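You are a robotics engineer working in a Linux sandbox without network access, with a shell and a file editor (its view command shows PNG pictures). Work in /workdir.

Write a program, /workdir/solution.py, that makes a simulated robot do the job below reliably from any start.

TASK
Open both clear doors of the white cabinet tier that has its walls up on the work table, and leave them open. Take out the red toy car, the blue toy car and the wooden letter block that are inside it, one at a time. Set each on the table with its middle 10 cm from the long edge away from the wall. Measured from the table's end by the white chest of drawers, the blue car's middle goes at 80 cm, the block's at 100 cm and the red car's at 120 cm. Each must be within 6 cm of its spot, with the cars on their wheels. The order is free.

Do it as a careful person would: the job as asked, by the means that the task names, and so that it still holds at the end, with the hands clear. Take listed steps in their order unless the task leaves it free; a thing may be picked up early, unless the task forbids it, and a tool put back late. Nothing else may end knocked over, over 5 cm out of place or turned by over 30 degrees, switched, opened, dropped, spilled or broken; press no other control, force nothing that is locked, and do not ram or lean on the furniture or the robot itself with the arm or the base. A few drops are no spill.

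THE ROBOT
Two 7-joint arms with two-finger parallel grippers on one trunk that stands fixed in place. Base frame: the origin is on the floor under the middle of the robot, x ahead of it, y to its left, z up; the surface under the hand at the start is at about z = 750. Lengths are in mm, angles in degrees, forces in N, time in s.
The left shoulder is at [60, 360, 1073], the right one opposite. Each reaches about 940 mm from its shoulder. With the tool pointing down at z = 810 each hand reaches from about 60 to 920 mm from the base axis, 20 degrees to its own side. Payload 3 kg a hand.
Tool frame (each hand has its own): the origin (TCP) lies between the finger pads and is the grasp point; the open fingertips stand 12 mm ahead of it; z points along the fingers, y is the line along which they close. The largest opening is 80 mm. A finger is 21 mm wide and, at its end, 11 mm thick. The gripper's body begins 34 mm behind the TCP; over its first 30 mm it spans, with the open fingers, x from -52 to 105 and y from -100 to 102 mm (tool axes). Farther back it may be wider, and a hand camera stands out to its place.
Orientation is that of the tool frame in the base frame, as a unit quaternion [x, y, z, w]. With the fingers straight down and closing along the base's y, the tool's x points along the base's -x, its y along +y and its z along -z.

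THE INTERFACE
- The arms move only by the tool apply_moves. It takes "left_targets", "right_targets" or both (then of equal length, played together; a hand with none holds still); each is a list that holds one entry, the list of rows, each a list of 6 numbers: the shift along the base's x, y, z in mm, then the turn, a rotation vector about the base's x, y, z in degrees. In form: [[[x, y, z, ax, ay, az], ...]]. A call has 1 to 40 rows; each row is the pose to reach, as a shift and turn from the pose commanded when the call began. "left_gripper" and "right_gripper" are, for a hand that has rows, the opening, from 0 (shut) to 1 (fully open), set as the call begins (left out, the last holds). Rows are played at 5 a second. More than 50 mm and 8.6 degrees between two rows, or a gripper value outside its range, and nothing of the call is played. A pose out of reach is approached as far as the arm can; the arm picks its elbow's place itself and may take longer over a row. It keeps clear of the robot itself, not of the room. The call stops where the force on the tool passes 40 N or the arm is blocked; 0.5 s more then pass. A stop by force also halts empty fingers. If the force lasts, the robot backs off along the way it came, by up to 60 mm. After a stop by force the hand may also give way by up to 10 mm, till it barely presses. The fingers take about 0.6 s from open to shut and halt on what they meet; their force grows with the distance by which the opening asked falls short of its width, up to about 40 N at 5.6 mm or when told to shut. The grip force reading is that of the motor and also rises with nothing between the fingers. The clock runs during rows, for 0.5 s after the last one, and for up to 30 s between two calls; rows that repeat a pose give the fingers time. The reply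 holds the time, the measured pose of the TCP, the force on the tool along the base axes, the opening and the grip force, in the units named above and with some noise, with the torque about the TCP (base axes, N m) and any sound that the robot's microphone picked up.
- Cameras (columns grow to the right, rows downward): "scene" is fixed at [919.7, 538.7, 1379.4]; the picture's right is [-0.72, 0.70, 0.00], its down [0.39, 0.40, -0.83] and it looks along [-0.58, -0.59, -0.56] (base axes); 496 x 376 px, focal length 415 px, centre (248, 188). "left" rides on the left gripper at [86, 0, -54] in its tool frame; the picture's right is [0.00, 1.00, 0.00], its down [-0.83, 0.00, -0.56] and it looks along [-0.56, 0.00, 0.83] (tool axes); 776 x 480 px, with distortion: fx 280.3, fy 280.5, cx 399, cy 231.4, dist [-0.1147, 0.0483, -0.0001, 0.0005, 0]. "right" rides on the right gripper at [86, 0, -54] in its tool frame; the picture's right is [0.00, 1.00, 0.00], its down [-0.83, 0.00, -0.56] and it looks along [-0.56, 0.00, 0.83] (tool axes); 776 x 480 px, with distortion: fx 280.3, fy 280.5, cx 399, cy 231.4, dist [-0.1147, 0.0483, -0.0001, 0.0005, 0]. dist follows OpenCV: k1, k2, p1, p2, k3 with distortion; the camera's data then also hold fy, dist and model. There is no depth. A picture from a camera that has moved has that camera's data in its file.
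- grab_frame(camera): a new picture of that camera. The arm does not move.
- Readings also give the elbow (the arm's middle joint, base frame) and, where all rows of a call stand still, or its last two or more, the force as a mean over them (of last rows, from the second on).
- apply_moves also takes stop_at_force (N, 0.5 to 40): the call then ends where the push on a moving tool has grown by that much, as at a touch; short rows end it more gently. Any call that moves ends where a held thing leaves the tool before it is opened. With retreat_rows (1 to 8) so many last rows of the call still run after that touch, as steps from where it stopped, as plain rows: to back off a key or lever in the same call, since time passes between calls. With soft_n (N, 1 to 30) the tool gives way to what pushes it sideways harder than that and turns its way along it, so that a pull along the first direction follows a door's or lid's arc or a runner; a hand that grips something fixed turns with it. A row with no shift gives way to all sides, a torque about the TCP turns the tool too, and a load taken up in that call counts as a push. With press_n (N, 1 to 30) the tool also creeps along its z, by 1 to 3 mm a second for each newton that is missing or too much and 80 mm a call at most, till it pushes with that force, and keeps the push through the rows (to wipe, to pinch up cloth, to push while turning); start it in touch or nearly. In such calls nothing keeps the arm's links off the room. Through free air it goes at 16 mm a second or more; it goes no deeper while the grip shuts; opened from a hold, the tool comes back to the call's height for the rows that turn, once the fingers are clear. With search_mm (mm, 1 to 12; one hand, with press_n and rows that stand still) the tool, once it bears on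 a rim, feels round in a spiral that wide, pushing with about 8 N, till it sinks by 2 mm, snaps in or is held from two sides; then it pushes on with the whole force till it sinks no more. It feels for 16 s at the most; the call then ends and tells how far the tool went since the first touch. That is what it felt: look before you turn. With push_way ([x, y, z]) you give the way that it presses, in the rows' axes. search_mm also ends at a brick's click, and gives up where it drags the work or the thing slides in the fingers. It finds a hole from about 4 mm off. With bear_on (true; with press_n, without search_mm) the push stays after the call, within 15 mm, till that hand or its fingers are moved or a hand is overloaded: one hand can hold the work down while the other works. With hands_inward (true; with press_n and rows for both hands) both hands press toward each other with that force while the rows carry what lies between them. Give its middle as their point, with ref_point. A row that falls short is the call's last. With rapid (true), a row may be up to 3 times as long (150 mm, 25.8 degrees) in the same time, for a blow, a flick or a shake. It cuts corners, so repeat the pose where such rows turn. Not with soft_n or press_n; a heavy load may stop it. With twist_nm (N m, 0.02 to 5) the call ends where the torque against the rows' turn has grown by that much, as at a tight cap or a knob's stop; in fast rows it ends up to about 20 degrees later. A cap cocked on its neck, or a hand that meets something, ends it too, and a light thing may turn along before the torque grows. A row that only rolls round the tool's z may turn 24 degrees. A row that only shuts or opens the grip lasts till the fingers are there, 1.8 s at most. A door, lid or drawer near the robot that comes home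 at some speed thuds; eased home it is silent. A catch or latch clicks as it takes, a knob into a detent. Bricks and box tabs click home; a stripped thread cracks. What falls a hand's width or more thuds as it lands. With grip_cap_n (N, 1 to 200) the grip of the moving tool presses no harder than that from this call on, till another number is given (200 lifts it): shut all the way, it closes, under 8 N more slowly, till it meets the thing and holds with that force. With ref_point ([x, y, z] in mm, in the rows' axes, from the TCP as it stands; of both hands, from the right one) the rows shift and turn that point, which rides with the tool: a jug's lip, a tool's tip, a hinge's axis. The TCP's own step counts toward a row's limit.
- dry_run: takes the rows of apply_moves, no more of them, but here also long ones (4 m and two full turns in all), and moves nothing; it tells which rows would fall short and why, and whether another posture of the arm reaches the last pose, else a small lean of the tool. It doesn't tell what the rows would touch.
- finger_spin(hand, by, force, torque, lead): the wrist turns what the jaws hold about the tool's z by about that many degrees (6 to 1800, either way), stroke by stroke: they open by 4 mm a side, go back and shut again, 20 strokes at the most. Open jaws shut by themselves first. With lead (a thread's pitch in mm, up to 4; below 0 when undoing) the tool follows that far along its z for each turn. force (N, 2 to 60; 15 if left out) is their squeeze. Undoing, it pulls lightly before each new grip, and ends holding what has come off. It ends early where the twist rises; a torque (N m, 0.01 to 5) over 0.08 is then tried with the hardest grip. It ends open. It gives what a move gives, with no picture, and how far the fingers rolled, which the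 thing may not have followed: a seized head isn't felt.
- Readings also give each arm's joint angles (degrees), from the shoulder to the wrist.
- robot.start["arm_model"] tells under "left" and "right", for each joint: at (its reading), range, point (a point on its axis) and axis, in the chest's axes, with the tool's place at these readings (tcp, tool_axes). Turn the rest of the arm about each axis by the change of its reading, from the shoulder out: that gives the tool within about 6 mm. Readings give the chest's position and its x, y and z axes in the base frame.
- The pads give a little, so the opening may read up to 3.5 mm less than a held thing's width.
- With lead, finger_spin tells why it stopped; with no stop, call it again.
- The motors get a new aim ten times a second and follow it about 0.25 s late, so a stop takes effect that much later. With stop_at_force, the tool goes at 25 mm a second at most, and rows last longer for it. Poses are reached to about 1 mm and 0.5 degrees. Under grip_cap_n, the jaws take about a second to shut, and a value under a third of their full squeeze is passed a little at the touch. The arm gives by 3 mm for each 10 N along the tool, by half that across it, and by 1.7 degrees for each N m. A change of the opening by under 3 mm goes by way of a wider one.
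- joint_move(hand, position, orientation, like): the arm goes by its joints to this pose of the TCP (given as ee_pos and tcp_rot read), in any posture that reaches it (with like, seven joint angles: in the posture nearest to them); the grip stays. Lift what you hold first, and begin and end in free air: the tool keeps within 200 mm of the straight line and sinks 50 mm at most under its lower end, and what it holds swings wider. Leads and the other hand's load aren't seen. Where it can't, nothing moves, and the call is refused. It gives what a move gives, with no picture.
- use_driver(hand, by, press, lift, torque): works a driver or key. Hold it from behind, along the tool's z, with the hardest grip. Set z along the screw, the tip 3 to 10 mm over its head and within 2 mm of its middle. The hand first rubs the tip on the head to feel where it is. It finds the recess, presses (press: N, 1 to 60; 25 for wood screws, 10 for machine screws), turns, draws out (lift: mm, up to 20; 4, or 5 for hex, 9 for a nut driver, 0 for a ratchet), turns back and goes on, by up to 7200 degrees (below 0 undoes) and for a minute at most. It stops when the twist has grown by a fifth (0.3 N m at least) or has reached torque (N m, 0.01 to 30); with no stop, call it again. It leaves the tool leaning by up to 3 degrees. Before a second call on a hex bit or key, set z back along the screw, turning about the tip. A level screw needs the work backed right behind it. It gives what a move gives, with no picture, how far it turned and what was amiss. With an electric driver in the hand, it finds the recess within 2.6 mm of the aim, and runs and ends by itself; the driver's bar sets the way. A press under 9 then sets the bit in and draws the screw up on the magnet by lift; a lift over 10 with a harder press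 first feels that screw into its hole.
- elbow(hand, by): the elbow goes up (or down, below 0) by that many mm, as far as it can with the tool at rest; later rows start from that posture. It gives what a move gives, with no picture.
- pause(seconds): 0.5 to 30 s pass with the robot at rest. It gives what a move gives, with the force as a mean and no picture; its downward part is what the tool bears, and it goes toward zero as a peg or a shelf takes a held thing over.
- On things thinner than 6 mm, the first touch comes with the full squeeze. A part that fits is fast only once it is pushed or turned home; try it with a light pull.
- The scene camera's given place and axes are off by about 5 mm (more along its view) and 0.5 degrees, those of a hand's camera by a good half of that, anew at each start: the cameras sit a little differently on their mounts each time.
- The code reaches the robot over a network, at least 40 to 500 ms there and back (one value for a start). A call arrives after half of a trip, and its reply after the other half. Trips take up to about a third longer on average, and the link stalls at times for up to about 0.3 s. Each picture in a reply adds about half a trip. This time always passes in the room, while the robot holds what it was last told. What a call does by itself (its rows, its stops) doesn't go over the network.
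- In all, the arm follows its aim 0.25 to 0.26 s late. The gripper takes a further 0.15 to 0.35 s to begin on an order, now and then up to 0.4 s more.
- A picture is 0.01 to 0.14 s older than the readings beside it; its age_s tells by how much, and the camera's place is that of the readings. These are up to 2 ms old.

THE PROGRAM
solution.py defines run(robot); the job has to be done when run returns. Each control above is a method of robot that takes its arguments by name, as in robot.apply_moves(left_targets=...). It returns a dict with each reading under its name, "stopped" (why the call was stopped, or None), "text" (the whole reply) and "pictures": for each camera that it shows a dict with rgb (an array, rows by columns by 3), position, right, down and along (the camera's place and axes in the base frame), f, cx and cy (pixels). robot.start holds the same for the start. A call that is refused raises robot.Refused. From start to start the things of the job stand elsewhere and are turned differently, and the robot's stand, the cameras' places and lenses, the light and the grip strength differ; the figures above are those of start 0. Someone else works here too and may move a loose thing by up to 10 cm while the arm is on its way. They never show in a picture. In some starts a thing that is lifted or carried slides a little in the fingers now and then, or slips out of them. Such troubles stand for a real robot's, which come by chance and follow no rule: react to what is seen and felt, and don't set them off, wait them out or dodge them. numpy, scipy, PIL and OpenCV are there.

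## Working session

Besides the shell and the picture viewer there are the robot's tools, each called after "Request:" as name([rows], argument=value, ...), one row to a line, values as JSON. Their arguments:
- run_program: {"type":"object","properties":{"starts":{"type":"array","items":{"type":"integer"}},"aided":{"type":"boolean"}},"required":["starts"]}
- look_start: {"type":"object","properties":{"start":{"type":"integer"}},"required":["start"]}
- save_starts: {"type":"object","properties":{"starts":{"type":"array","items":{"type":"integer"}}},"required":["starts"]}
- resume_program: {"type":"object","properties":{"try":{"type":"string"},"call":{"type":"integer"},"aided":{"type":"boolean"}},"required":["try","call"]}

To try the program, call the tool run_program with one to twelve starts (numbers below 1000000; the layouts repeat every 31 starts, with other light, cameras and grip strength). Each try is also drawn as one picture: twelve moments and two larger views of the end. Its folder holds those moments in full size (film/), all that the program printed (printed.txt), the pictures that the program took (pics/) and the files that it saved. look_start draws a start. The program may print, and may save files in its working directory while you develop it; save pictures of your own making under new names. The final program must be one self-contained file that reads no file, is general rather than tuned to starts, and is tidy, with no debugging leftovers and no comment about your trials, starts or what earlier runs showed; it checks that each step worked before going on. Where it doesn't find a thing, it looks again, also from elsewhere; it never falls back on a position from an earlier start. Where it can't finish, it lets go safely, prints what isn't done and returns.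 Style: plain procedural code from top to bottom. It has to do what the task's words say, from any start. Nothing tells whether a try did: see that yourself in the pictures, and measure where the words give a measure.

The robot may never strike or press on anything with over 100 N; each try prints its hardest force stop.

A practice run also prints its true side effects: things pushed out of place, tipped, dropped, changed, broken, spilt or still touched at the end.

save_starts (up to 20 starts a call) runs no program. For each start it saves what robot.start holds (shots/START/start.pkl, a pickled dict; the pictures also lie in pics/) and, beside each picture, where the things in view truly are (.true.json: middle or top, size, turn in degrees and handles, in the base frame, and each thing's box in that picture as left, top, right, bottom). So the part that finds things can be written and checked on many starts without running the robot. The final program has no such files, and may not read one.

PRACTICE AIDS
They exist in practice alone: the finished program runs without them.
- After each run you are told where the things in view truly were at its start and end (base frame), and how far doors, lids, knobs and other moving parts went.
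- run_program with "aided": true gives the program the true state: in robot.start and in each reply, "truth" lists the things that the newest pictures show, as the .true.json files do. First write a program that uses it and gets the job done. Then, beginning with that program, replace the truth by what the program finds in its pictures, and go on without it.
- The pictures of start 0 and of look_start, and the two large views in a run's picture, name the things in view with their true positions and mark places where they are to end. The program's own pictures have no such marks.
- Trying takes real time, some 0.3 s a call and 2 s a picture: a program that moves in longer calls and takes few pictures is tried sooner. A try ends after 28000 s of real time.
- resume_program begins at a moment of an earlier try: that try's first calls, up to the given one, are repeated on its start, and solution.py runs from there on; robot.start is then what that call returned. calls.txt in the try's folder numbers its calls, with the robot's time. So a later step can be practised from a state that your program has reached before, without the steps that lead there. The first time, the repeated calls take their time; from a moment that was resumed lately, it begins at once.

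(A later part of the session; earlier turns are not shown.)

```bash
cd /workdir && wc -l src/*.py solution.py && cat build.sh && cat src/a_head.py src/b_arm.py src/c_move.py
```

```text
    97 src/a_head.py
    96 src/b_arm.py
    90 src/c_move.py
   171 src/d_plan.py
    46 src/dev_collect.py
    23 src/dev_dry.py
    43 src/dev_log.py
    39 src/dev_probe.py
    34 src/dev_tip.py
   222 src/e_see.py
   272 src/f_job.py
   948 solution.py
  2081 total
#!/bin/bash
cd /workdir/src
cat a_head.py b_arm.py c_move.py d_plan.py e_see.py f_job.py "$@" > ../solution.py
python -c "import ast;ast.parse(open('../solution.py').read())" && wc -l ../solution.py
"""Opens both doors of the raised cabinet tier and sets its three toys on the table.

Lengths are in mm and angles in degrees. A hand's pose is [x, y, z, yaw, roll, pitch]:
yaw 0 closes the fingers along y, roll lifts one finger, pitch leans about the closing line.
A place on the table is [x, y, yaw]. The tier's own axes start in the middle of its doors
and point inward and to the left; the table's start at the front corner by the chest of drawers.
"""
import itertools

import cv2
import numpy as np
from scipy.ndimage import map_coordinates
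from scipy.optimize import minimize
from scipy.spatial.transform import Rotation

SIDE = {"left": 1, "right": -1}
TABLE_Z = 750.0
SPOTS = {"red car": (100, 1200), "blue car": (100, 800), "block": (100, 1000)}

# The car's side view as (forward, up), and the ways it can rest as (roll about its length, dip of its nose).
CAR_BODY = [(-60.5, 11.5), (-60.5, 32), (-48, 36), (31, 37), (53, 32), (59.5, 25), (61, 11.5)]
CAR_CABIN = [(-48, 36), (-32, 59), (-28, 60.5), (12, 60.5), (16, 59), (30, 37)]
CAR_LIES = [(0, 0), (90, 0), (-90, 0), (111, 0), (-111, 0), (180, 0), (180, 30)]
FAIR_MATCH, GOOD_MATCH = 0.5, 0.65

# For the block and for each roll of a car: the distance between the faces that are gripped, the height of their
# upper edges, how far under these the TCP goes, and the height and half the breadth of what the palm must clear.
HOLDS = {"block": (36, 36, 15, 36, 18), 0: (38, 62, 29, 62, 19), 90: (52, 50, 10, 62, 36),
         111: (52, 45, 10, 57, 36), 180: (38, 52, 5, 62, 31)}

TIER_FLOOR_Z = 763.0
HINGE_Y = 213.0
DOOR_AJAR, DOOR_OPEN = 19.0, 135.0
CARRY_Z = 1025.0
TRAVEL_Z = 1075.0
# Walls, rims, sill and top bar as (low, high) corners in the tier's axes.
TIER_BOXES = [((-4, -239, 952), (4, 239, 962)), ((-4, -112, 962), (4, -88, 971)), ((-4, 88, 962), (4, 112, 971)),
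              ((-9, -243, 750), (5, 243, 790)), ((396, -243, 750), (411, 243, 971)),
              ((-4, 231, 750), (411, 240, 968)), ((-4, -240, 750), (411, -231, 968)),
              ((-9, 222, 750), (411, 243, 788)), ((-9, -243, 750), (411, -222, 788)),
              ((-4, 210, 750), (4, 240, 962)), ((-4, -240, 750), (4, -210, 962))]

# The hand and wrist as balls (x, y, z, radius) in tool axes.
HAND_BALLS = ([(x, y, z, 18) for x in (-13, 13) for y in (-85, -43, 0, 43, 85) for z in (-52, -82)]
              + [(86, 0, -56, 22), (55, 0, -82, 12), (-35, 0, -54, 21), (0, 62, -128, 32), (0, -62, -128, 32),
                 (0, 0, -125, 46), (0, 0, -165, 46), (0, 0, -205, 47), (0, 0, -245, 47)])
# The forearm as balls (outward along the wrist's axis, toward the elbow, across both, radius).
FOREARM_BALLS = ([(out, 33 * np.cos(turn), 33 * np.sin(turn), 24) for out in (-108, 24) for turn in np.arange(8) * np.pi / 4]
                 + [(-10, 0, 0, 58), (-42, 0, 0, 56), (-74, 0, 0, 54), (-84, 50, 0, 48), (-76, 95, 0, 46),
                    (-58, 140, 0, 48), (-30, 185, 0, 54), (0, 230, 0, 58), (0, 300, 0, 58)])


class GiveUp(Exception):
    """A step can't be finished."""


# ---------------------------------------------------------------- geometry

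def about_z(degrees):
    return Rotation.from_euler("z", degrees, degrees=True).as_matrix()


def to_base(place, points):
    """Points given in the axes of a place, in the base frame."""
    return np.asarray(points, float) @ about_z(place[2]).T + [place[0], place[1], 0]


def to_local(place, points):
    return (np.asarray(points, float) - [place[0], place[1], 0]) @ about_z(place[2])


def distance(one, other):
    """The distance across the table."""
    return np.hypot(one[0] - other[0], one[1] - other[1])


def wrap(angle, period=360.0):
    return (angle + period / 2) % period - period / 2


def tool_rotation(pose):
    return Rotation.from_euler("ZXY", np.asarray(pose, float)[..., 3:] + [0, 0, 180], degrees=True)


def between(start, waypoints, step, turn):
    """Poses along straight legs through the waypoints, at most step mm and turn degrees apart."""
    poses = []
    for end in waypoints:
        change = np.asarray(end, float) - start
        count = max(np.linalg.norm(change[..., :3], axis=-1).max() / step,
                    np.abs(change[..., 3:]).sum(axis=-1).max() / turn, 1)
        count = int(np.ceil(count - 1e-6))
        poses += [start + change * i / count for i in range(1, count + 1)]
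        start = poses[-1]
    return poses


# ---------------------------------------------------------------- arm model

def arm_state(job, hand, joints):
    """For rows of joint angles: the TCP, the tool's axes, and each joint's point and axis."""
    model = job["arms"][hand]
    turn = np.tile(np.array(job["readings"]["chest axes"], float).T, (len(joints), 1, 1))
    shift = np.tile(np.array(job["readings"]["chest position"], float), (len(joints), 1))
    points, axes = [], []
    for i in range(7):
        point, axis = np.array(model["point"][i]), np.array(model["axis"][i])
        points.append(turn @ point + shift)
        axes.append(turn @ axis)
        turn = turn @ Rotation.from_rotvec(np.outer(joints[:, i] - model["at"][i], axis), degrees=True).as_matrix()
        shift = points[-1] - turn @ point
    return turn @ model["tcp"] + shift, turn @ np.array(model["tool_axes"]).T, np.stack(points, 1), np.stack(axes, 1)


def solve_joints(job, hand, joints, poses, rounds):
    """Joint angles that reach the poses with the least change, and the mm by which they fall short."""
    wanted = tool_rotation(poses).as_matrix()
    for _ in range(rounds):
        tcp, tool, points, axes = arm_state(job, hand, joints)
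        error = np.hstack([(poses[:, :3] - tcp) / 1000, Rotation.from_matrix(wanted @ tool.transpose(0, 2, 1)).as_rotvec()])
        jacobian = np.concatenate([np.cross(axes, (tcp[:, None] - points) / 1000), axes], axis=2)
        normal = jacobian.transpose(0, 2, 1) @ jacobian + 1e-4 * np.eye(6)
        change = np.degrees(jacobian @ np.linalg.solve(normal, error[..., None]))[..., 0]
        joints = joints + change / np.maximum(1, np.abs(change).max(axis=1, keepdims=True) / 20)
    return joints, np.linalg.norm(error * [1000, 1000, 1000, 200, 200, 200], axis=1)


def elbow_up(job, hand, poses, swing=0.0):
    """Postures for the poses with the elbow up, swung outward by about swing degrees."""
    side = SIDE[hand]
    shoulder = np.array(job["arms"][hand]["point"][0])
    inward = -side * np.degrees(np.arctan2(poses[:, 1] - shoulder[1], poses[:, 0] - shoulder[0]))
    joints = np.tile([0.0, 15.0, 0.0, 105.0, 0.0, 60.0, 0.0], (len(poses), 1))
    joints[:, 0], joints[:, 2], joints[:, 6] = inward - swing, swing, inward + side * poses[:, 3]
    return solve_joints(job, hand, joints, poses, 14)[0]


def obstacles(job, but=None):
    """The tier, the robot's shoulders, the open doors and the toys, each as its place and its boxes."""
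    tier = job["tier"]
    things = [(tier, TIER_BOXES)]
    things += [((*arm["point"][0][:2], 0), [((-66, -66, 740), (66, 66, 1135))]) for arm in job["arms"].values()]
    for side in (1, -1):
        hinge = to_base(tier, (0, side * HINGE_Y, 0))
        things.append(((hinge[0], hinge[1], tier[2] - side * (90 + DOOR_OPEN)), [((0, -6, 790), (212, 6, 952))]))
    for name, toy in job["toys"].items():
        if name != but:
            length, width, height = (18, 18, 36) if name == "block" else (62, 31, 62)
            things.append((toy["place"], [((-length, -width, toy["floor"]), (length, width, toy["floor"] + height))]))
    return things


def finger_balls(opening):
    return [(x, side * (opening / 2 + out), z, radius) for side in (1, -1) for x in (-4, 4)
            for out, z, radius in ((6, 6, 7), (8, -9, 9), (13, -25, 13))]


def clearance(job, hand, joints, tool_balls, things):
    """For rows of joint angles: the least gap from the hand and forearm to the things."""
    tcp, tool, points, axes = arm_state(job, hand, joints)
    tool_balls, arm_balls = np.array(tool_balls, float), np.array(FOREARM_BALLS, float)
    back = axes[:, 4] * np.sign(np.sum(axes[:, 4] * (points[:, 3] - points[:, 5]), axis=1, keepdims=True))
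    forearm = np.stack([SIDE[hand] * axes[:, 5], back, np.cross(axes[:, 5], back)], axis=1)
    centres = np.concatenate([tcp[:, None] + tool_balls[:, :3] @ tool.transpose(0, 2, 1),
                              points[:, 5, None] + arm_balls[:, :3] @ forearm], axis=1)
    nearest = np.full(centres.shape[:2], np.inf, np.float32)
    for place, boxes in things:
        local = np.ascontiguousarray(np.moveaxis(to_local(place, centres), 2, 0), np.float32)
        for low, high in np.array(boxes, np.float32)[..., None, None]:
            nearest = np.minimum(nearest, np.sum((local - np.minimum(np.maximum(local, low), high)) ** 2, axis=0))
    return np.min(np.sqrt(nearest) - np.r_[tool_balls[:, 3], arm_balls[:, 3]], axis=1)


def try_paths(job, hand, joints, paths, tool_balls, things):
    """Plays paths (rows of waypoints) on the model. Gives each one's least gap to the things and the least
    angle left to a joint's limit, a stretched elbow or a straight wrist, which is negative if out of reach."""
    limits = np.array(job["arms"][hand]["range"], float)
    limits[3, 0], limits[5, 0] = 34, 12
    weights = (1, 1, 1, 0.6, 1, 1, 1)
    gap, spare = np.full(len(paths), np.inf), np.full(len(paths), np.inf)
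    legs, live = paths.transpose(1, 0, 2), np.arange(len(paths))
    for poses in [legs[0]] + between(legs[0], legs[1:], 30, 25):
        joints, short = solve_joints(job, hand, joints, poses[live], 3)
        left = np.minimum((joints - limits[:, 0]) * weights, limits[:, 1] - joints).min(axis=1)
        spare[live] = np.minimum(spare[live], np.where(short > 2, -1, left))
        gap[live] = np.minimum(gap[live], clearance(job, hand, joints, tool_balls, things))
        going = (gap[live] > 0) & (spare[live] > 0)
        live, joints = live[going], joints[going]
        if len(live) == 0:
            break
    return gap, spare


# ---------------------------------------------------------------- moving

def measured_pose(job, hand):
    yaw, roll, pitch = Rotation.from_quat(job["readings"][hand + "_tcp_rot"]).as_euler("ZXY", degrees=True)
    near = job["aim"][hand][3] if hand in job["aim"] else 0.0
    return np.array([*job["readings"][hand + "_ee_pos"], near + wrap(yaw - near), roll, wrap(pitch - 180)])


def take_reply(job, hand, reply, aim):
    """Keeps the readings and the pose that the next rows will count from."""
    job["readings"].update(reply)
    job["aim"][hand] = np.array(aim, float)
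    reached = measured_pose(job, hand)
    if reply["stopped"] or np.linalg.norm(reached[:3] - job["aim"][hand][:3]) > 4:
        job["aim"][hand] = reached


def move(job, hand, waypoints, step=45, opening=None, **options):
    """Moves the hand straight through the waypoints. Gives the reason if it was stopped."""
    poses = between(job["aim"][hand], waypoints, step, 8)
    if opening is not None:
        options[hand + "_gripper"] = opening / 80
    while poses:
        start = job["aim"][hand]
        count = 1
        while count < min(len(poses), 40) and np.abs(poses[count][3:] - start[3:]).sum() < 170:
            count += 1
        part, poses = np.array(poses[:count]), poses[count:]
        turns = (tool_rotation(part) * tool_rotation(start).inv()).as_rotvec(degrees=True)
        options[hand + "_targets"] = [np.hstack([part[:, :3] - start[:3], turns]).tolist()]
        reply = job["robot"].apply_moves(**options)
        take_reply(job, hand, reply, part[-1])
        if reply["stopped"]:
            return reply["stopped"]
    return None


def set_grip(job, hand, opening, force=200):
    """Opens or shuts the fingers with the hand at rest. Gives the opening that they end at."""
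    move(job, hand, [job["aim"][hand]], opening=opening, grip_cap_n=force)
    return job["readings"][hand + "_width"]


def shifted(pose, by):
    return np.asarray(pose, float) + [*by, 0, 0, 0]


def rise(job, hand):
    """Lifts the hand straight up over everything. High over the tier, where the arm is stretched, it also comes
    nearer. Where the robot is in its own way, it first goes toward the free middle of the table, more upright."""
    for _ in range(4):
        pose = job["aim"][hand]
        if pose[2] < TRAVEL_Z - 20:
            nearer = max(0, pose[0] - 700) if pose[2] > CARRY_Z - 10 else 0
            move(job, hand, [shifted(pose, (-nearer, 0, TRAVEL_Z - pose[2]))])
        pose = job["aim"][hand]
        if pose[2] > CARRY_Z + 10:
            return
        if pose[0] < 450:
            move(job, hand, [(2 * pose + (400, 0, pose[2], pose[3], 0, 0)) / 3], stop_at_force=8)
        take_reply(job, hand, job["robot"].elbow(hand=hand, by=100), job["aim"][hand])
    raise GiveUp(f"the {hand} hand can't rise")


def travel(job, hand, pose, joints=None):
    """Takes an empty hand to a pose high over everything, into a posture with the elbow up."""
    pose = np.array(pose, float)
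    rise(job, hand)
    if joints is None:
        joints = elbow_up(job, hand, pose[None])[0]
    try:
        reply = job["robot"].joint_move(hand=hand, position=pose[:3].tolist(),
                                        orientation=tool_rotation(pose).as_quat().tolist(), like=joints.tolist())
        take_reply(job, hand, reply, pose)
    except job["robot"].Refused:
        move(job, hand, [pose])


def park(job, hand):
    """Puts the hand high at its own side, with the elbow out of the other arm's way."""
    pose = np.array([400, SIDE[hand] * 650, 1100, 0, 0, 0], float)
    if np.abs(job["aim"][hand] - pose).max() > 10:
        travel(job, hand, pose, elbow_up(job, hand, pose[None], -60)[0])


def take_turn(job, hand):
    """Gets the other hand out of this one's way."""
    park(job, "left" if hand == "right" else "right")
```

```bash
cd /workdir && cat src/d_plan.py
```

```text
# ---------------------------------------------------------------- planning

def in_tier(job, points, margin=0):
    local = to_local(job["tier"], points)
    return (np.abs(local[..., 0] - 201) < 201 + margin) & (np.abs(local[..., 1]) < 235 + margin)


def spot_of(job, name):
    return to_base(job["table"], (*SPOTS[name], TABLE_Z))


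def hold_of(name, toy):
    return HOLDS["block" if name == "block" else abs(toy["roll"])]


def lie_of(toy, yaw):
    """The toy's roll and dip as a hand with this yaw counts them."""
    return np.array([toy["roll"], toy["dip"]]) * (1 if abs(wrap(yaw - toy["place"][2])) < 90 else -1)


def backed_off(pose, by):
    return shifted(pose, -by * tool_rotation(pose).as_matrix()[:, 2])


def grasp_pose(name, toy, yaw, lean, pitch):
    """The pose that closes on the toy's middle; lean and pitch count from the pose that fits its faces."""
    _, edge, depth, top, half = hold_of(name, toy)
    slant = np.radians(np.abs([lean, pitch]))
    angles = wrap(lie_of(toy, yaw), 90) + (lean, pitch)
    under_palm = top + np.tan(slant) @ (half, 28) - 32 / np.cos(slant).prod()
    over_floor = 16 + np.sin(np.radians(np.abs(angles))) @ (50, 10)
    x, y, _ = to_base(toy["place"], np.sin(np.radians([toy["dip"], toy["roll"], 0])) * (16, -8, 0))
    return np.array([x, y, toy["floor"] + max(edge - depth, under_palm, over_floor), yaw, *angles])


def firmness(name, toy, z, lean):
    """Nothing for grasps with both pads well down the toy's faces, less for shallow ones, minus infinity if they'd miss."""
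    width, edge = hold_of(name, toy)[:2]
    bite = 12 + (toy["floor"] + edge - z) * np.cos(np.radians(lean)) - width / 2 * np.abs(np.sin(np.radians(lean)))
    return np.where(bite > 6, -0.2 * np.maximum(16 - bite, 0) ** 2, -np.inf)


def way_in(job, grasp, early):
    """Four poses: high enough to travel, hovering over the walls, just above the toy, and round it.
    The first two already have the share early of the grasp's lean."""
    above = backed_off(grasp, 65)
    depth, across, _ = to_local(job["tier"], above[:3])
    if in_tier(job, grasp[:3]):
        depth, across = np.clip(depth, 135, 160), np.clip(across, -110, 110)
    elif abs(across) < HINGE_Y - depth:
        depth = min(depth, -130)
    ready, hover = to_base(job["tier"], [(min(depth, 50), across, TRAVEL_Z), (depth, across, CARRY_Z)])
    angles = grasp[3:] * (1, early, early)
    return np.array([[*ready, *angles], [*hover, *angles], above, grasp])


def way_out(job, start, top, release, depth, lift):
    """Eight poses: lifted, at the height for carrying, clear of the tier, low over the table, over the place,
    on it, off it, and high again. A rolled hand leaves level, so that its upper finger draws the car over."""
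    over, off = shifted(release, (0, 0, lift)), backed_off(release, 65)
    if release[4]:
        off = shifted(release, about_z(release[3]) @ (0, -65 * np.sign(release[4]), 3))
    top_depth, across, _ = to_local(job["tier"], top[:3])
    clear = np.array([*to_base(job["tier"], (min(depth, top_depth), across, top[2])), *(top[3:] + over[3:]) / 2])
    low = (2 * clear + over) / 3
    low[2:] = over[2:]
    return np.array([start, top, clear, low, over, release, off, shifted(off, (0, 0, TRAVEL_Z - off[2]))])


def safety(gap, spare):
    """Nothing for a path with room to spare, less the tighter it is, and minus infinity if it won't do."""
    tightness = 0.1 * np.maximum(24 - gap, 0) ** 2 + 0.12 * np.maximum(16 - spare, 0) ** 2
    return np.where((gap > 2) & (spare > 2), -tightness, -np.inf)


def release_poses(job, name, grasp):
    """Where the toy can be let go, each with a cost: on its spot, or on free table, where the other hand can
    take over. A car that isn't on its wheels is let go rolled toward them, best so that it tips along the table."""
    toy = job["toys"][name]
    roll = lie_of(toy, grasp[3])[0]
    rolls = [40, -40] if abs(roll) == 180 else [-40 * np.sign(roll)]
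    places = [(spot_of(job, name), 45, 0)] if roll == 0 else []
    if roll != 0 or toy["floor"] > TABLE_Z:
        places += [(to_base(job["tier"], (-170, across, TABLE_Z)), 90, 10) for across in (-100, 0, 100)]
    balls = np.array(HAND_BALLS, float)
    for (place, yaw_step, cost), new_roll in itertools.product(places, rolls):
        yaws = job["table"][2] + np.arange(-270, 271, yaw_step)
        for yaw in yaws[np.abs(yaws - grasp[3]) < 190]:
            release = np.array([*place, yaw, new_roll, grasp[5]])
            lowest = np.min(tool_rotation(release).apply(balls[:, :3])[:, 2] - balls[:, 3])
            release[2] += max(grasp[2] - toy["floor"], 7 - lowest)
            askew = abs(wrap(yaw - job["table"][2] - (0 if roll else 90), 90 if name == "block" else 180)) > 1
            yield release, cost + 0.02 * abs(yaw - grasp[3]) + 3 * askew


def plan_release(job, name, plan):
    """The best way out for a way in, and its merit. A toy from the table is carried low if it can be."""
    hand, (ready, hover, above, grasp) = plan["hand"], plan["in"]
    routes = [(hover, ready, -130, 35, 0), (hover, ready, -190, 90, 2)]
    if job["toys"][name]["floor"] == TABLE_Z:
        routes = [(above, above, -130, 35, 0), (above, above, -130, 75, 1), (hover, ready, -130, 35, 6), (hover, ready, -190, 90, 8)]
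    ways = list(itertools.product(release_poses(job, name, grasp), routes))
    paths = np.array([way_out(job, start, top, release, depth, lift) for (release, _), (start, top, depth, lift, _) in ways])
    held = [(0, 0, 0, 26)] if name == "block" else [(x, 0, 0, 34) for x in (-40, 0, 40)]
    joints = solve_joints(job, hand, np.tile(plan["joints"], (len(paths), 1)), paths[:, 0], 8)[0]
    gap, spare = try_paths(job, hand, joints, paths, HAND_BALLS + held, obstacles(job, but=name))
    merits = safety(gap, spare) - [release[-1] + route[-1] for release, route in ways]
    return paths[merits.argmax()], merits.max()


def grasp_options(job, name, variants):
    """The ways in that reach the toy and touch nothing, best first; one that was tried before counts for less.
    Variants are rows of skew, lean, pitch, the elbow's swing and the early share of the lean."""
    toy = job["toys"][name]
    opening = min(80, hold_of(name, toy)[0] + 32)
    period = 90 if name == "block" else 180
    options = []
    for hand, side in SIDE.items():
        yaws = [yaw for yaw in wrap(toy["place"][2], period) + np.arange(-360, 361, period) if -230 < side * yaw < 125]
        choices = np.array([(yaw, *variant) for yaw in yaws for variant in variants])
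        paths = np.array([way_in(job, grasp_pose(name, toy, yaw + skew, lean, pitch), early)
                          for yaw, skew, lean, pitch, _, early in choices])
        joints = elbow_up(job, hand, paths[:, 0], choices[:, 4])
        gap, spare = try_paths(job, hand, joints, paths, HAND_BALLS + finger_balls(opening), obstacles(job, but=name))
        repeats = sum(np.abs(paths[:, 3] - grasp).max(axis=1) < 20 for grasp in job["tried"][hand])
        merits = safety(gap, spare) + firmness(name, toy, paths[:, 3, 2], choices[:, 2])
        merits -= np.abs(choices) @ [0.005, 0.4, 0.4, 0.1, 0.02, 0] + 10 * repeats
        options += [{"hand": hand, "joints": joints[i], "in": paths[i], "opening": opening, "gap": gap[i], "merit": merits[i]}
                    for i in np.flatnonzero(np.isfinite(merits))]
    return sorted(options, key=lambda option: -option["merit"])


def plan_fetch(job, name):
    """The hand, posture, way in and way out that keep clearest with the least lean, or None.
    Plain grasps are tried first, then more and more slanted ones."""
    plain = list(itertools.product([0], (-10, 0, 10), range(-30, 31, 10), (0, 50, -50), [1]))
    scatter = np.random.default_rng(0).uniform((-1, -1, -1, -90, 0), (1, 1, 1, 90, 1), (3, 700, 5))
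    best, best_merit = None, -np.inf
    for variants in [plain, *scatter * [[(8, 22, 30, 1, 1)], [(14, 32, 40, 1, 1)], [(20, 40, 48, 1, 1)]]]:
        for plan in grasp_options(job, name, variants)[:15]:
            if plan["merit"] > best_merit:
                plan["out"], merit = plan_release(job, name, plan)
                if plan["merit"] + merit > best_merit:
                    best, best_merit = plan, plan["merit"] + merit
        if best_merit > -32:
            break
    return best


def plan_shove(job, name):
    """The hand, posture and poses with which shut fingers get behind the toy and push it toward free room, or None."""
    toy = job["toys"][name]
    middle = np.array([*toy["place"][:2], toy["floor"] + (24 if name == "block" else 36)])
    room = to_base(job["tier"], (170 if toy["floor"] > TABLE_Z else -170, 0, middle[2]))
    scatter = np.random.default_rng(0).uniform((0, 35, -200, -40, -45, -90, 0), (360, 100, 110, 40, 45, 90, 1), (2000, 7))
    heading, back, yaw, roll, pitch, swing, early = scatter.T
    pushes = Rotation.from_euler("z", heading[:, None], degrees=True).apply((1, 0, 0))
    balls, best, best_merit = HAND_BALLS + finger_balls(0), None, -np.inf
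    for hand, side in SIDE.items():
        starts = np.c_[middle - back[:, None] * pushes, side * yaw, roll, pitch]
        paths = np.array([[*way_in(job, start, share), [*(middle + 15 * push), *start[3:]]]
                          for start, share, push in zip(starts, early, pushes)])
        joints = elbow_up(job, hand, paths[:, 0], swing)
        merits = safety(*try_paths(job, hand, joints, paths[:, :4], balls, obstacles(job)))
        merits += safety(*try_paths(job, hand, joints, paths, balls, obstacles(job, but=name)))
        merits -= np.linalg.norm(middle + 60 * pushes - room, axis=1)
        if merits.max() > best_merit:
            best, best_merit = (hand, joints[merits.argmax()], paths[merits.argmax()]), merits.max()
    return best
```

```bash
cd /workdir && cat src/f_job.py
```

```text
# ---------------------------------------------------------------- finding

def view_from(job, hand, pose):
    take_turn(job, hand)
    travel(job, hand, pose)
    return look(job, hand)


def tier_pose(job, depth, across, z, yaw=0, roll=0, pitch=0):
    """A pose given in the tier's axes."""
    return np.array([*to_base(job["tier"], (depth, across, z)), job["tier"][2] + yaw, roll, pitch])


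def find_table(job):
    for x, y, yaw in ((380, -620, -80), (300, -720, -90), (420, -520, -100)):
        job["table"] = see_table(view_from(job, "right", (x, y, 1100, yaw, 0, -10)))
        if job["table"] is not None:
            return
    raise GiveUp("the table's corner wasn't found")


def find_tier(job, hand):
    """Looks for the tier from close by where it was last seen, and from farther back if it isn't there."""
    for x, y in ((430, 0), (330, 100), (330, -100), (520, 0)):
        if job["tier"] is not None:
            place = see_tier(view_from(job, hand, tier_pose(job, -70, 0, TRAVEL_Z)), job["tier"], 120)
            if place is not None:
                job["tier"] = place
                return
        job["tier"] = see_tier(view_from(job, hand, (x, y, 1090, 0, 0, 0)), (600, 0), 220)
    if job["tier"] is None:
        raise GiveUp("the tier wasn't found")


def find_toys(job, hand, names):
    """Looks over the tier and the table, from more and more places, till the named toys are seen well."""
    find_tier(job, hand)
    other = "left" if hand == "right" else "right"
    views = [(hand, tier_pose(job, 100, SIDE[hand] * 30, TRAVEL_Z))]
    views += [(hand, (*to_base(job["table"], (depth, 1000 + SIDE[hand] * 30, TRAVEL_Z)), job["table"][2], 0, pitch))
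              for depth, pitch in ((150, 8), (290, 35))]
    for eye in (hand, other):
        side = SIDE[eye]
        views += [(eye, tier_pose(job, -190, side * 300, TRAVEL_Z)), (eye, tier_pose(job, -130, side * 200, TRAVEL_Z, -side * 90)),
                  (eye, tier_pose(job, 150, side * 120, TRAVEL_Z, -side * 90)), (eye, tier_pose(job, 130, side * 290, TRAVEL_Z))]
    matches = dict.fromkeys(SPOTS, 0.0)
    for eye, pose in views:
        picture = view_from(job, eye, pose)
        for name in SPOTS:
            toy = see_toy(job, picture, name)
            if toy is not None and toy["match"] > max(matches[name], 0 if name in names else GOOD_MATCH):
                job["toys"][name], matches[name] = toy, toy["match"]
        if all(matches[name] > GOOD_MATCH for name in names):
            break
    for name in names:
        if matches[name] == 0:
            job["toys"].pop(name, None)


# ---------------------------------------------------------------- the doors

def push_ajar(job, hand):
    """Reaches over the top bar with one finger and pushes the door off its magnet from inside."""
    side = SIDE[hand]

    def fingertip_at(depth, z):
        return tier_pose(job, depth - 20, side * 140, z + 37, -side * 90, -side * 45)

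    upright = tier_pose(job, 5, side * 140, TRAVEL_Z, -side * 90)
    travel(job, hand, upright)
    move(job, hand, [fingertip_at(25, 990)], opening=80)
    if not move(job, hand, [fingertip_at(25, 927)], stop_at_force=6):
        for _ in range(3):
            move(job, hand, [fingertip_at(-30, 927)], step=3, stop_at_force=3.5)
            if distance(job["aim"][hand], fingertip_at(-30, 927)) < 18:
                break
        move(job, hand, [fingertip_at(25, 927)], step=20)
    move(job, hand, [fingertip_at(25, 990), upright], step=30)


def door_pose(job, hand, angle, z):
    """The pose with a finger on each side of the door when it is open by this angle."""
    side, turn = SIDE[hand], np.radians(angle)
    return tier_pose(job, -180 * np.sin(turn), side * (HINGE_Y - 180 * np.cos(turn)), z, side * (90 - angle))


def feels_door(job, hand):
    """Pinches lightly, and leaves the fingers loose round what they found."""
    thickness = set_grip(job, hand, 0, force=8)
    set_grip(job, hand, 16)
    return 1.5 < thickness < 9


def swing_open(job, hand, angle):
    """Takes the door's top edge loosely between the fingers and leads it round. Tells if it got there."""
    travel(job, hand, door_pose(job, hand, angle, TRAVEL_Z))
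    move(job, hand, [door_pose(job, hand, angle, 995)], opening=40)
    held = not move(job, hand, [door_pose(job, hand, angle, 945)], stop_at_force=6) and feels_door(job, hand)
    if held:
        arc = [door_pose(job, hand, turn, 945) for turn in np.linspace(angle, DOOR_OPEN, 25)[1:]]
        held = not move(job, hand, arc) and feels_door(job, hand)
    set_grip(job, hand, 40)
    rise(job, hand)
    set_grip(job, hand, 80)
    return held


def open_door(job, hand):
    for angles in ([DOOR_AJAR], DOOR_AJAR + np.array([3, 11, 19]), np.arange(DOOR_AJAR, DOOR_OPEN, 9)):
        find_tier(job, hand)
        push_ajar(job, hand)
        for angle in angles:
            if swing_open(job, hand, angle):
                job["open"].append(hand)
                return
    raise GiveUp(f"the {hand} door didn't open")


# ---------------------------------------------------------------- the toys

def in_place(job, name):
    toy = job["toys"].get(name)
    return toy is not None and toy["roll"] == 0 and distance(toy["place"], spot_of(job, name)) < 30


def holds(job, hand):
    return job["holding"] == hand and 25 < job["readings"][hand + "_width"] < 68


def let_go(job, hand, lowest, opening, away):
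    """Lowers what the hand holds till it rests on something, then opens and moves away by that much."""
    down = shifted(job["aim"][hand], (0, 0, lowest - job["aim"][hand][2]))
    move(job, hand, [down], step=4, stop_at_force=5)
    set_grip(job, hand, opening)
    job["holding"] = None
    move(job, hand, [shifted(job["aim"][hand], away)], step=12)


def still_there(job, hand, name, within):
    """Looks at the toy again and keeps what shows. Tells if it lies as it did, or gives None if it doesn't show."""
    before, toy = job["toys"][name], see_toy(job, look(job, hand), name)
    if toy is None:
        return None
    job["toys"][name] = toy
    turned = abs(wrap(toy["place"][2] - before["place"][2], 90 if name == "block" else 180))
    tipped = wrap(lie_of(toy, before["place"][2]) - (before["roll"], before["dip"])).any()
    return bool(distance(toy["place"], before["place"]) < within and turned < (25 if name == "block" else 10) and not tipped)


def pick_up(job, name, plan):
    """Goes in to the toy, looking twice on the way, and lifts it. Tells if it is in the hand."""
    hand, (ready, hover, above, grasp) = plan["hand"], plan["in"]
    planned = job["toys"][name]["place"]
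    job["tried"][hand].append(grasp)
    take_turn(job, hand)
    travel(job, hand, ready, plan["joints"])
    move(job, hand, [hover], opening=plan["opening"])
    from_afar = still_there(job, hand, name, 20)
    if from_afar is False:
        return False
    above = shifted(above, (job["toys"][name]["place"] - planned) * (1, 1, 0))
    from_near = not move(job, hand, [above], stop_at_force=8) and still_there(job, hand, name, 12 if from_afar else 20)
    if from_near or from_afar and from_near is None:
        grasp = shifted(grasp, (job["toys"][name]["place"] - planned) * (1, 1, 0))
        if move(job, hand, [grasp], stop_at_force=6):
            move(job, hand, [backed_off(job["aim"][hand], 3)])
        if job["aim"][hand][2] < grasp[2] + 10:
            job["holding"] = hand
            set_grip(job, hand, 0)
        if not holds(job, hand):
            set_grip(job, hand, plan["opening"])
            job["holding"] = None
        move(job, hand, [above], step=20)
    if holds(job, hand):
        move(job, hand, [plan["out"][0]], step=30)
    if not holds(job, hand):
        move(job, hand, [hover], step=30)
    return holds(job, hand)


def set_down(job, name, plan):
    """Carries the toy out and lets it go. Tells if it was then seen where it was left."""
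    hand, (_, top, clear, low, over, release, off, _) = plan["hand"], plan["out"]
    upright = job["toys"][name]["roll"] == 0
    if move(job, hand, [top, clear, low, over], step=35) and holds(job, hand):
        rise(job, hand)
        move(job, hand, [shifted(over, (0, 0, TRAVEL_Z - over[2]))])
    if not holds(job, hand):
        if job["aim"][hand][2] < CARRY_Z - 10:
            move(job, hand, [clear, top, plan["in"][1]])
        return False
    let_go(job, hand, release[2] - 25, 80 if upright else job["readings"][hand + "_width"] + 10, (off - release)[:3])
    del job["toys"][name]
    if upright:
        job["toys"][name] = {"place": release[[0, 1, 3]], "roll": 0, "dip": 0, "floor": TABLE_Z}
    seen = upright and still_there(job, hand, name, 30)
    rise(job, hand)
    return seen


def bring(job, name):
    """Fetches one toy to its spot, finding it anew whenever it has moved, slipped or been tipped.
    Gives False if it can't be gripped where it lies."""
    misses = 0
    for _ in range(10):
        if name not in job["toys"] or in_place(job, name):
            break
        plan = plan_fetch(job, name) if misses < 3 else None
        if plan is None:
            return False
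        lifted = pick_up(job, name, plan)
        misses = 0 if lifted else misses + 1
        done = lifted and set_down(job, name, plan)
        job["holding"] = None
        if not done:
            rise(job, plan["hand"])
            set_grip(job, plan["hand"], 80)
            find_toys(job, plan["hand"], [name])
    return True


def shove(job, name):
    """Pushes a toy gently out of a tight place with shut fingers."""
    plan = plan_shove(job, name)
    if plan is None:
        return
    hand, joints, (ready, hover, above, behind, through) = plan
    take_turn(job, hand)
    travel(job, hand, ready, joints)
    move(job, hand, [hover], opening=0)
    if not move(job, hand, [above], stop_at_force=8):
        if not move(job, hand, [behind], stop_at_force=5):
            move(job, hand, [through], stop_at_force=4)
            move(job, hand, [behind], step=20)
        move(job, hand, [above], step=20)
    move(job, hand, [hover], step=30)
    rise(job, hand)
    set_grip(job, hand, 80)


# ---------------------------------------------------------------- the job

def run(robot):
    job = {"robot": robot, "readings": dict(robot.start), "arms": robot.start["arm_model"], "aim": {},
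           "table": None, "tier": None, "toys": {}, "open": [], "holding": None, "tried": {hand: [] for hand in SIDE}}
    for hand in SIDE:
        job["aim"][hand] = measured_pose(job, hand)
    try:
        find_table(job)
        for hand in ("right", "left"):
            open_door(job, hand)
        find_toys(job, "left", SPOTS)
        for _ in range(5):
            stuck = [name for name in SPOTS if not bring(job, name)]
            for name in stuck:
                if not bring(job, name):
                    shove(job, name)
            find_toys(job, "left", SPOTS)
            if all(in_place(job, name) for name in SPOTS):
                break
    except (GiveUp, robot.Refused) as reason:
        print("Stopped:", reason)
    for hand in SIDE:
        try:
            if holds(job, hand):
                let_go(job, hand, TABLE_Z + 15, 80, (0, 0, 65))
            park(job, hand)
        except (GiveUp, robot.Refused) as reason:
            print("Stopped:", reason)
    undone = [f"the {hand} door isn't open" for hand in SIDE if hand not in job["open"]]
    undone += [f"the {name} isn't on its spot" for name in SPOTS if not in_place(job, name)]
    print("Not done: " + "; ".join(undone) if undone else "Done: both doors are open and the three toys are on their spots.")
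```

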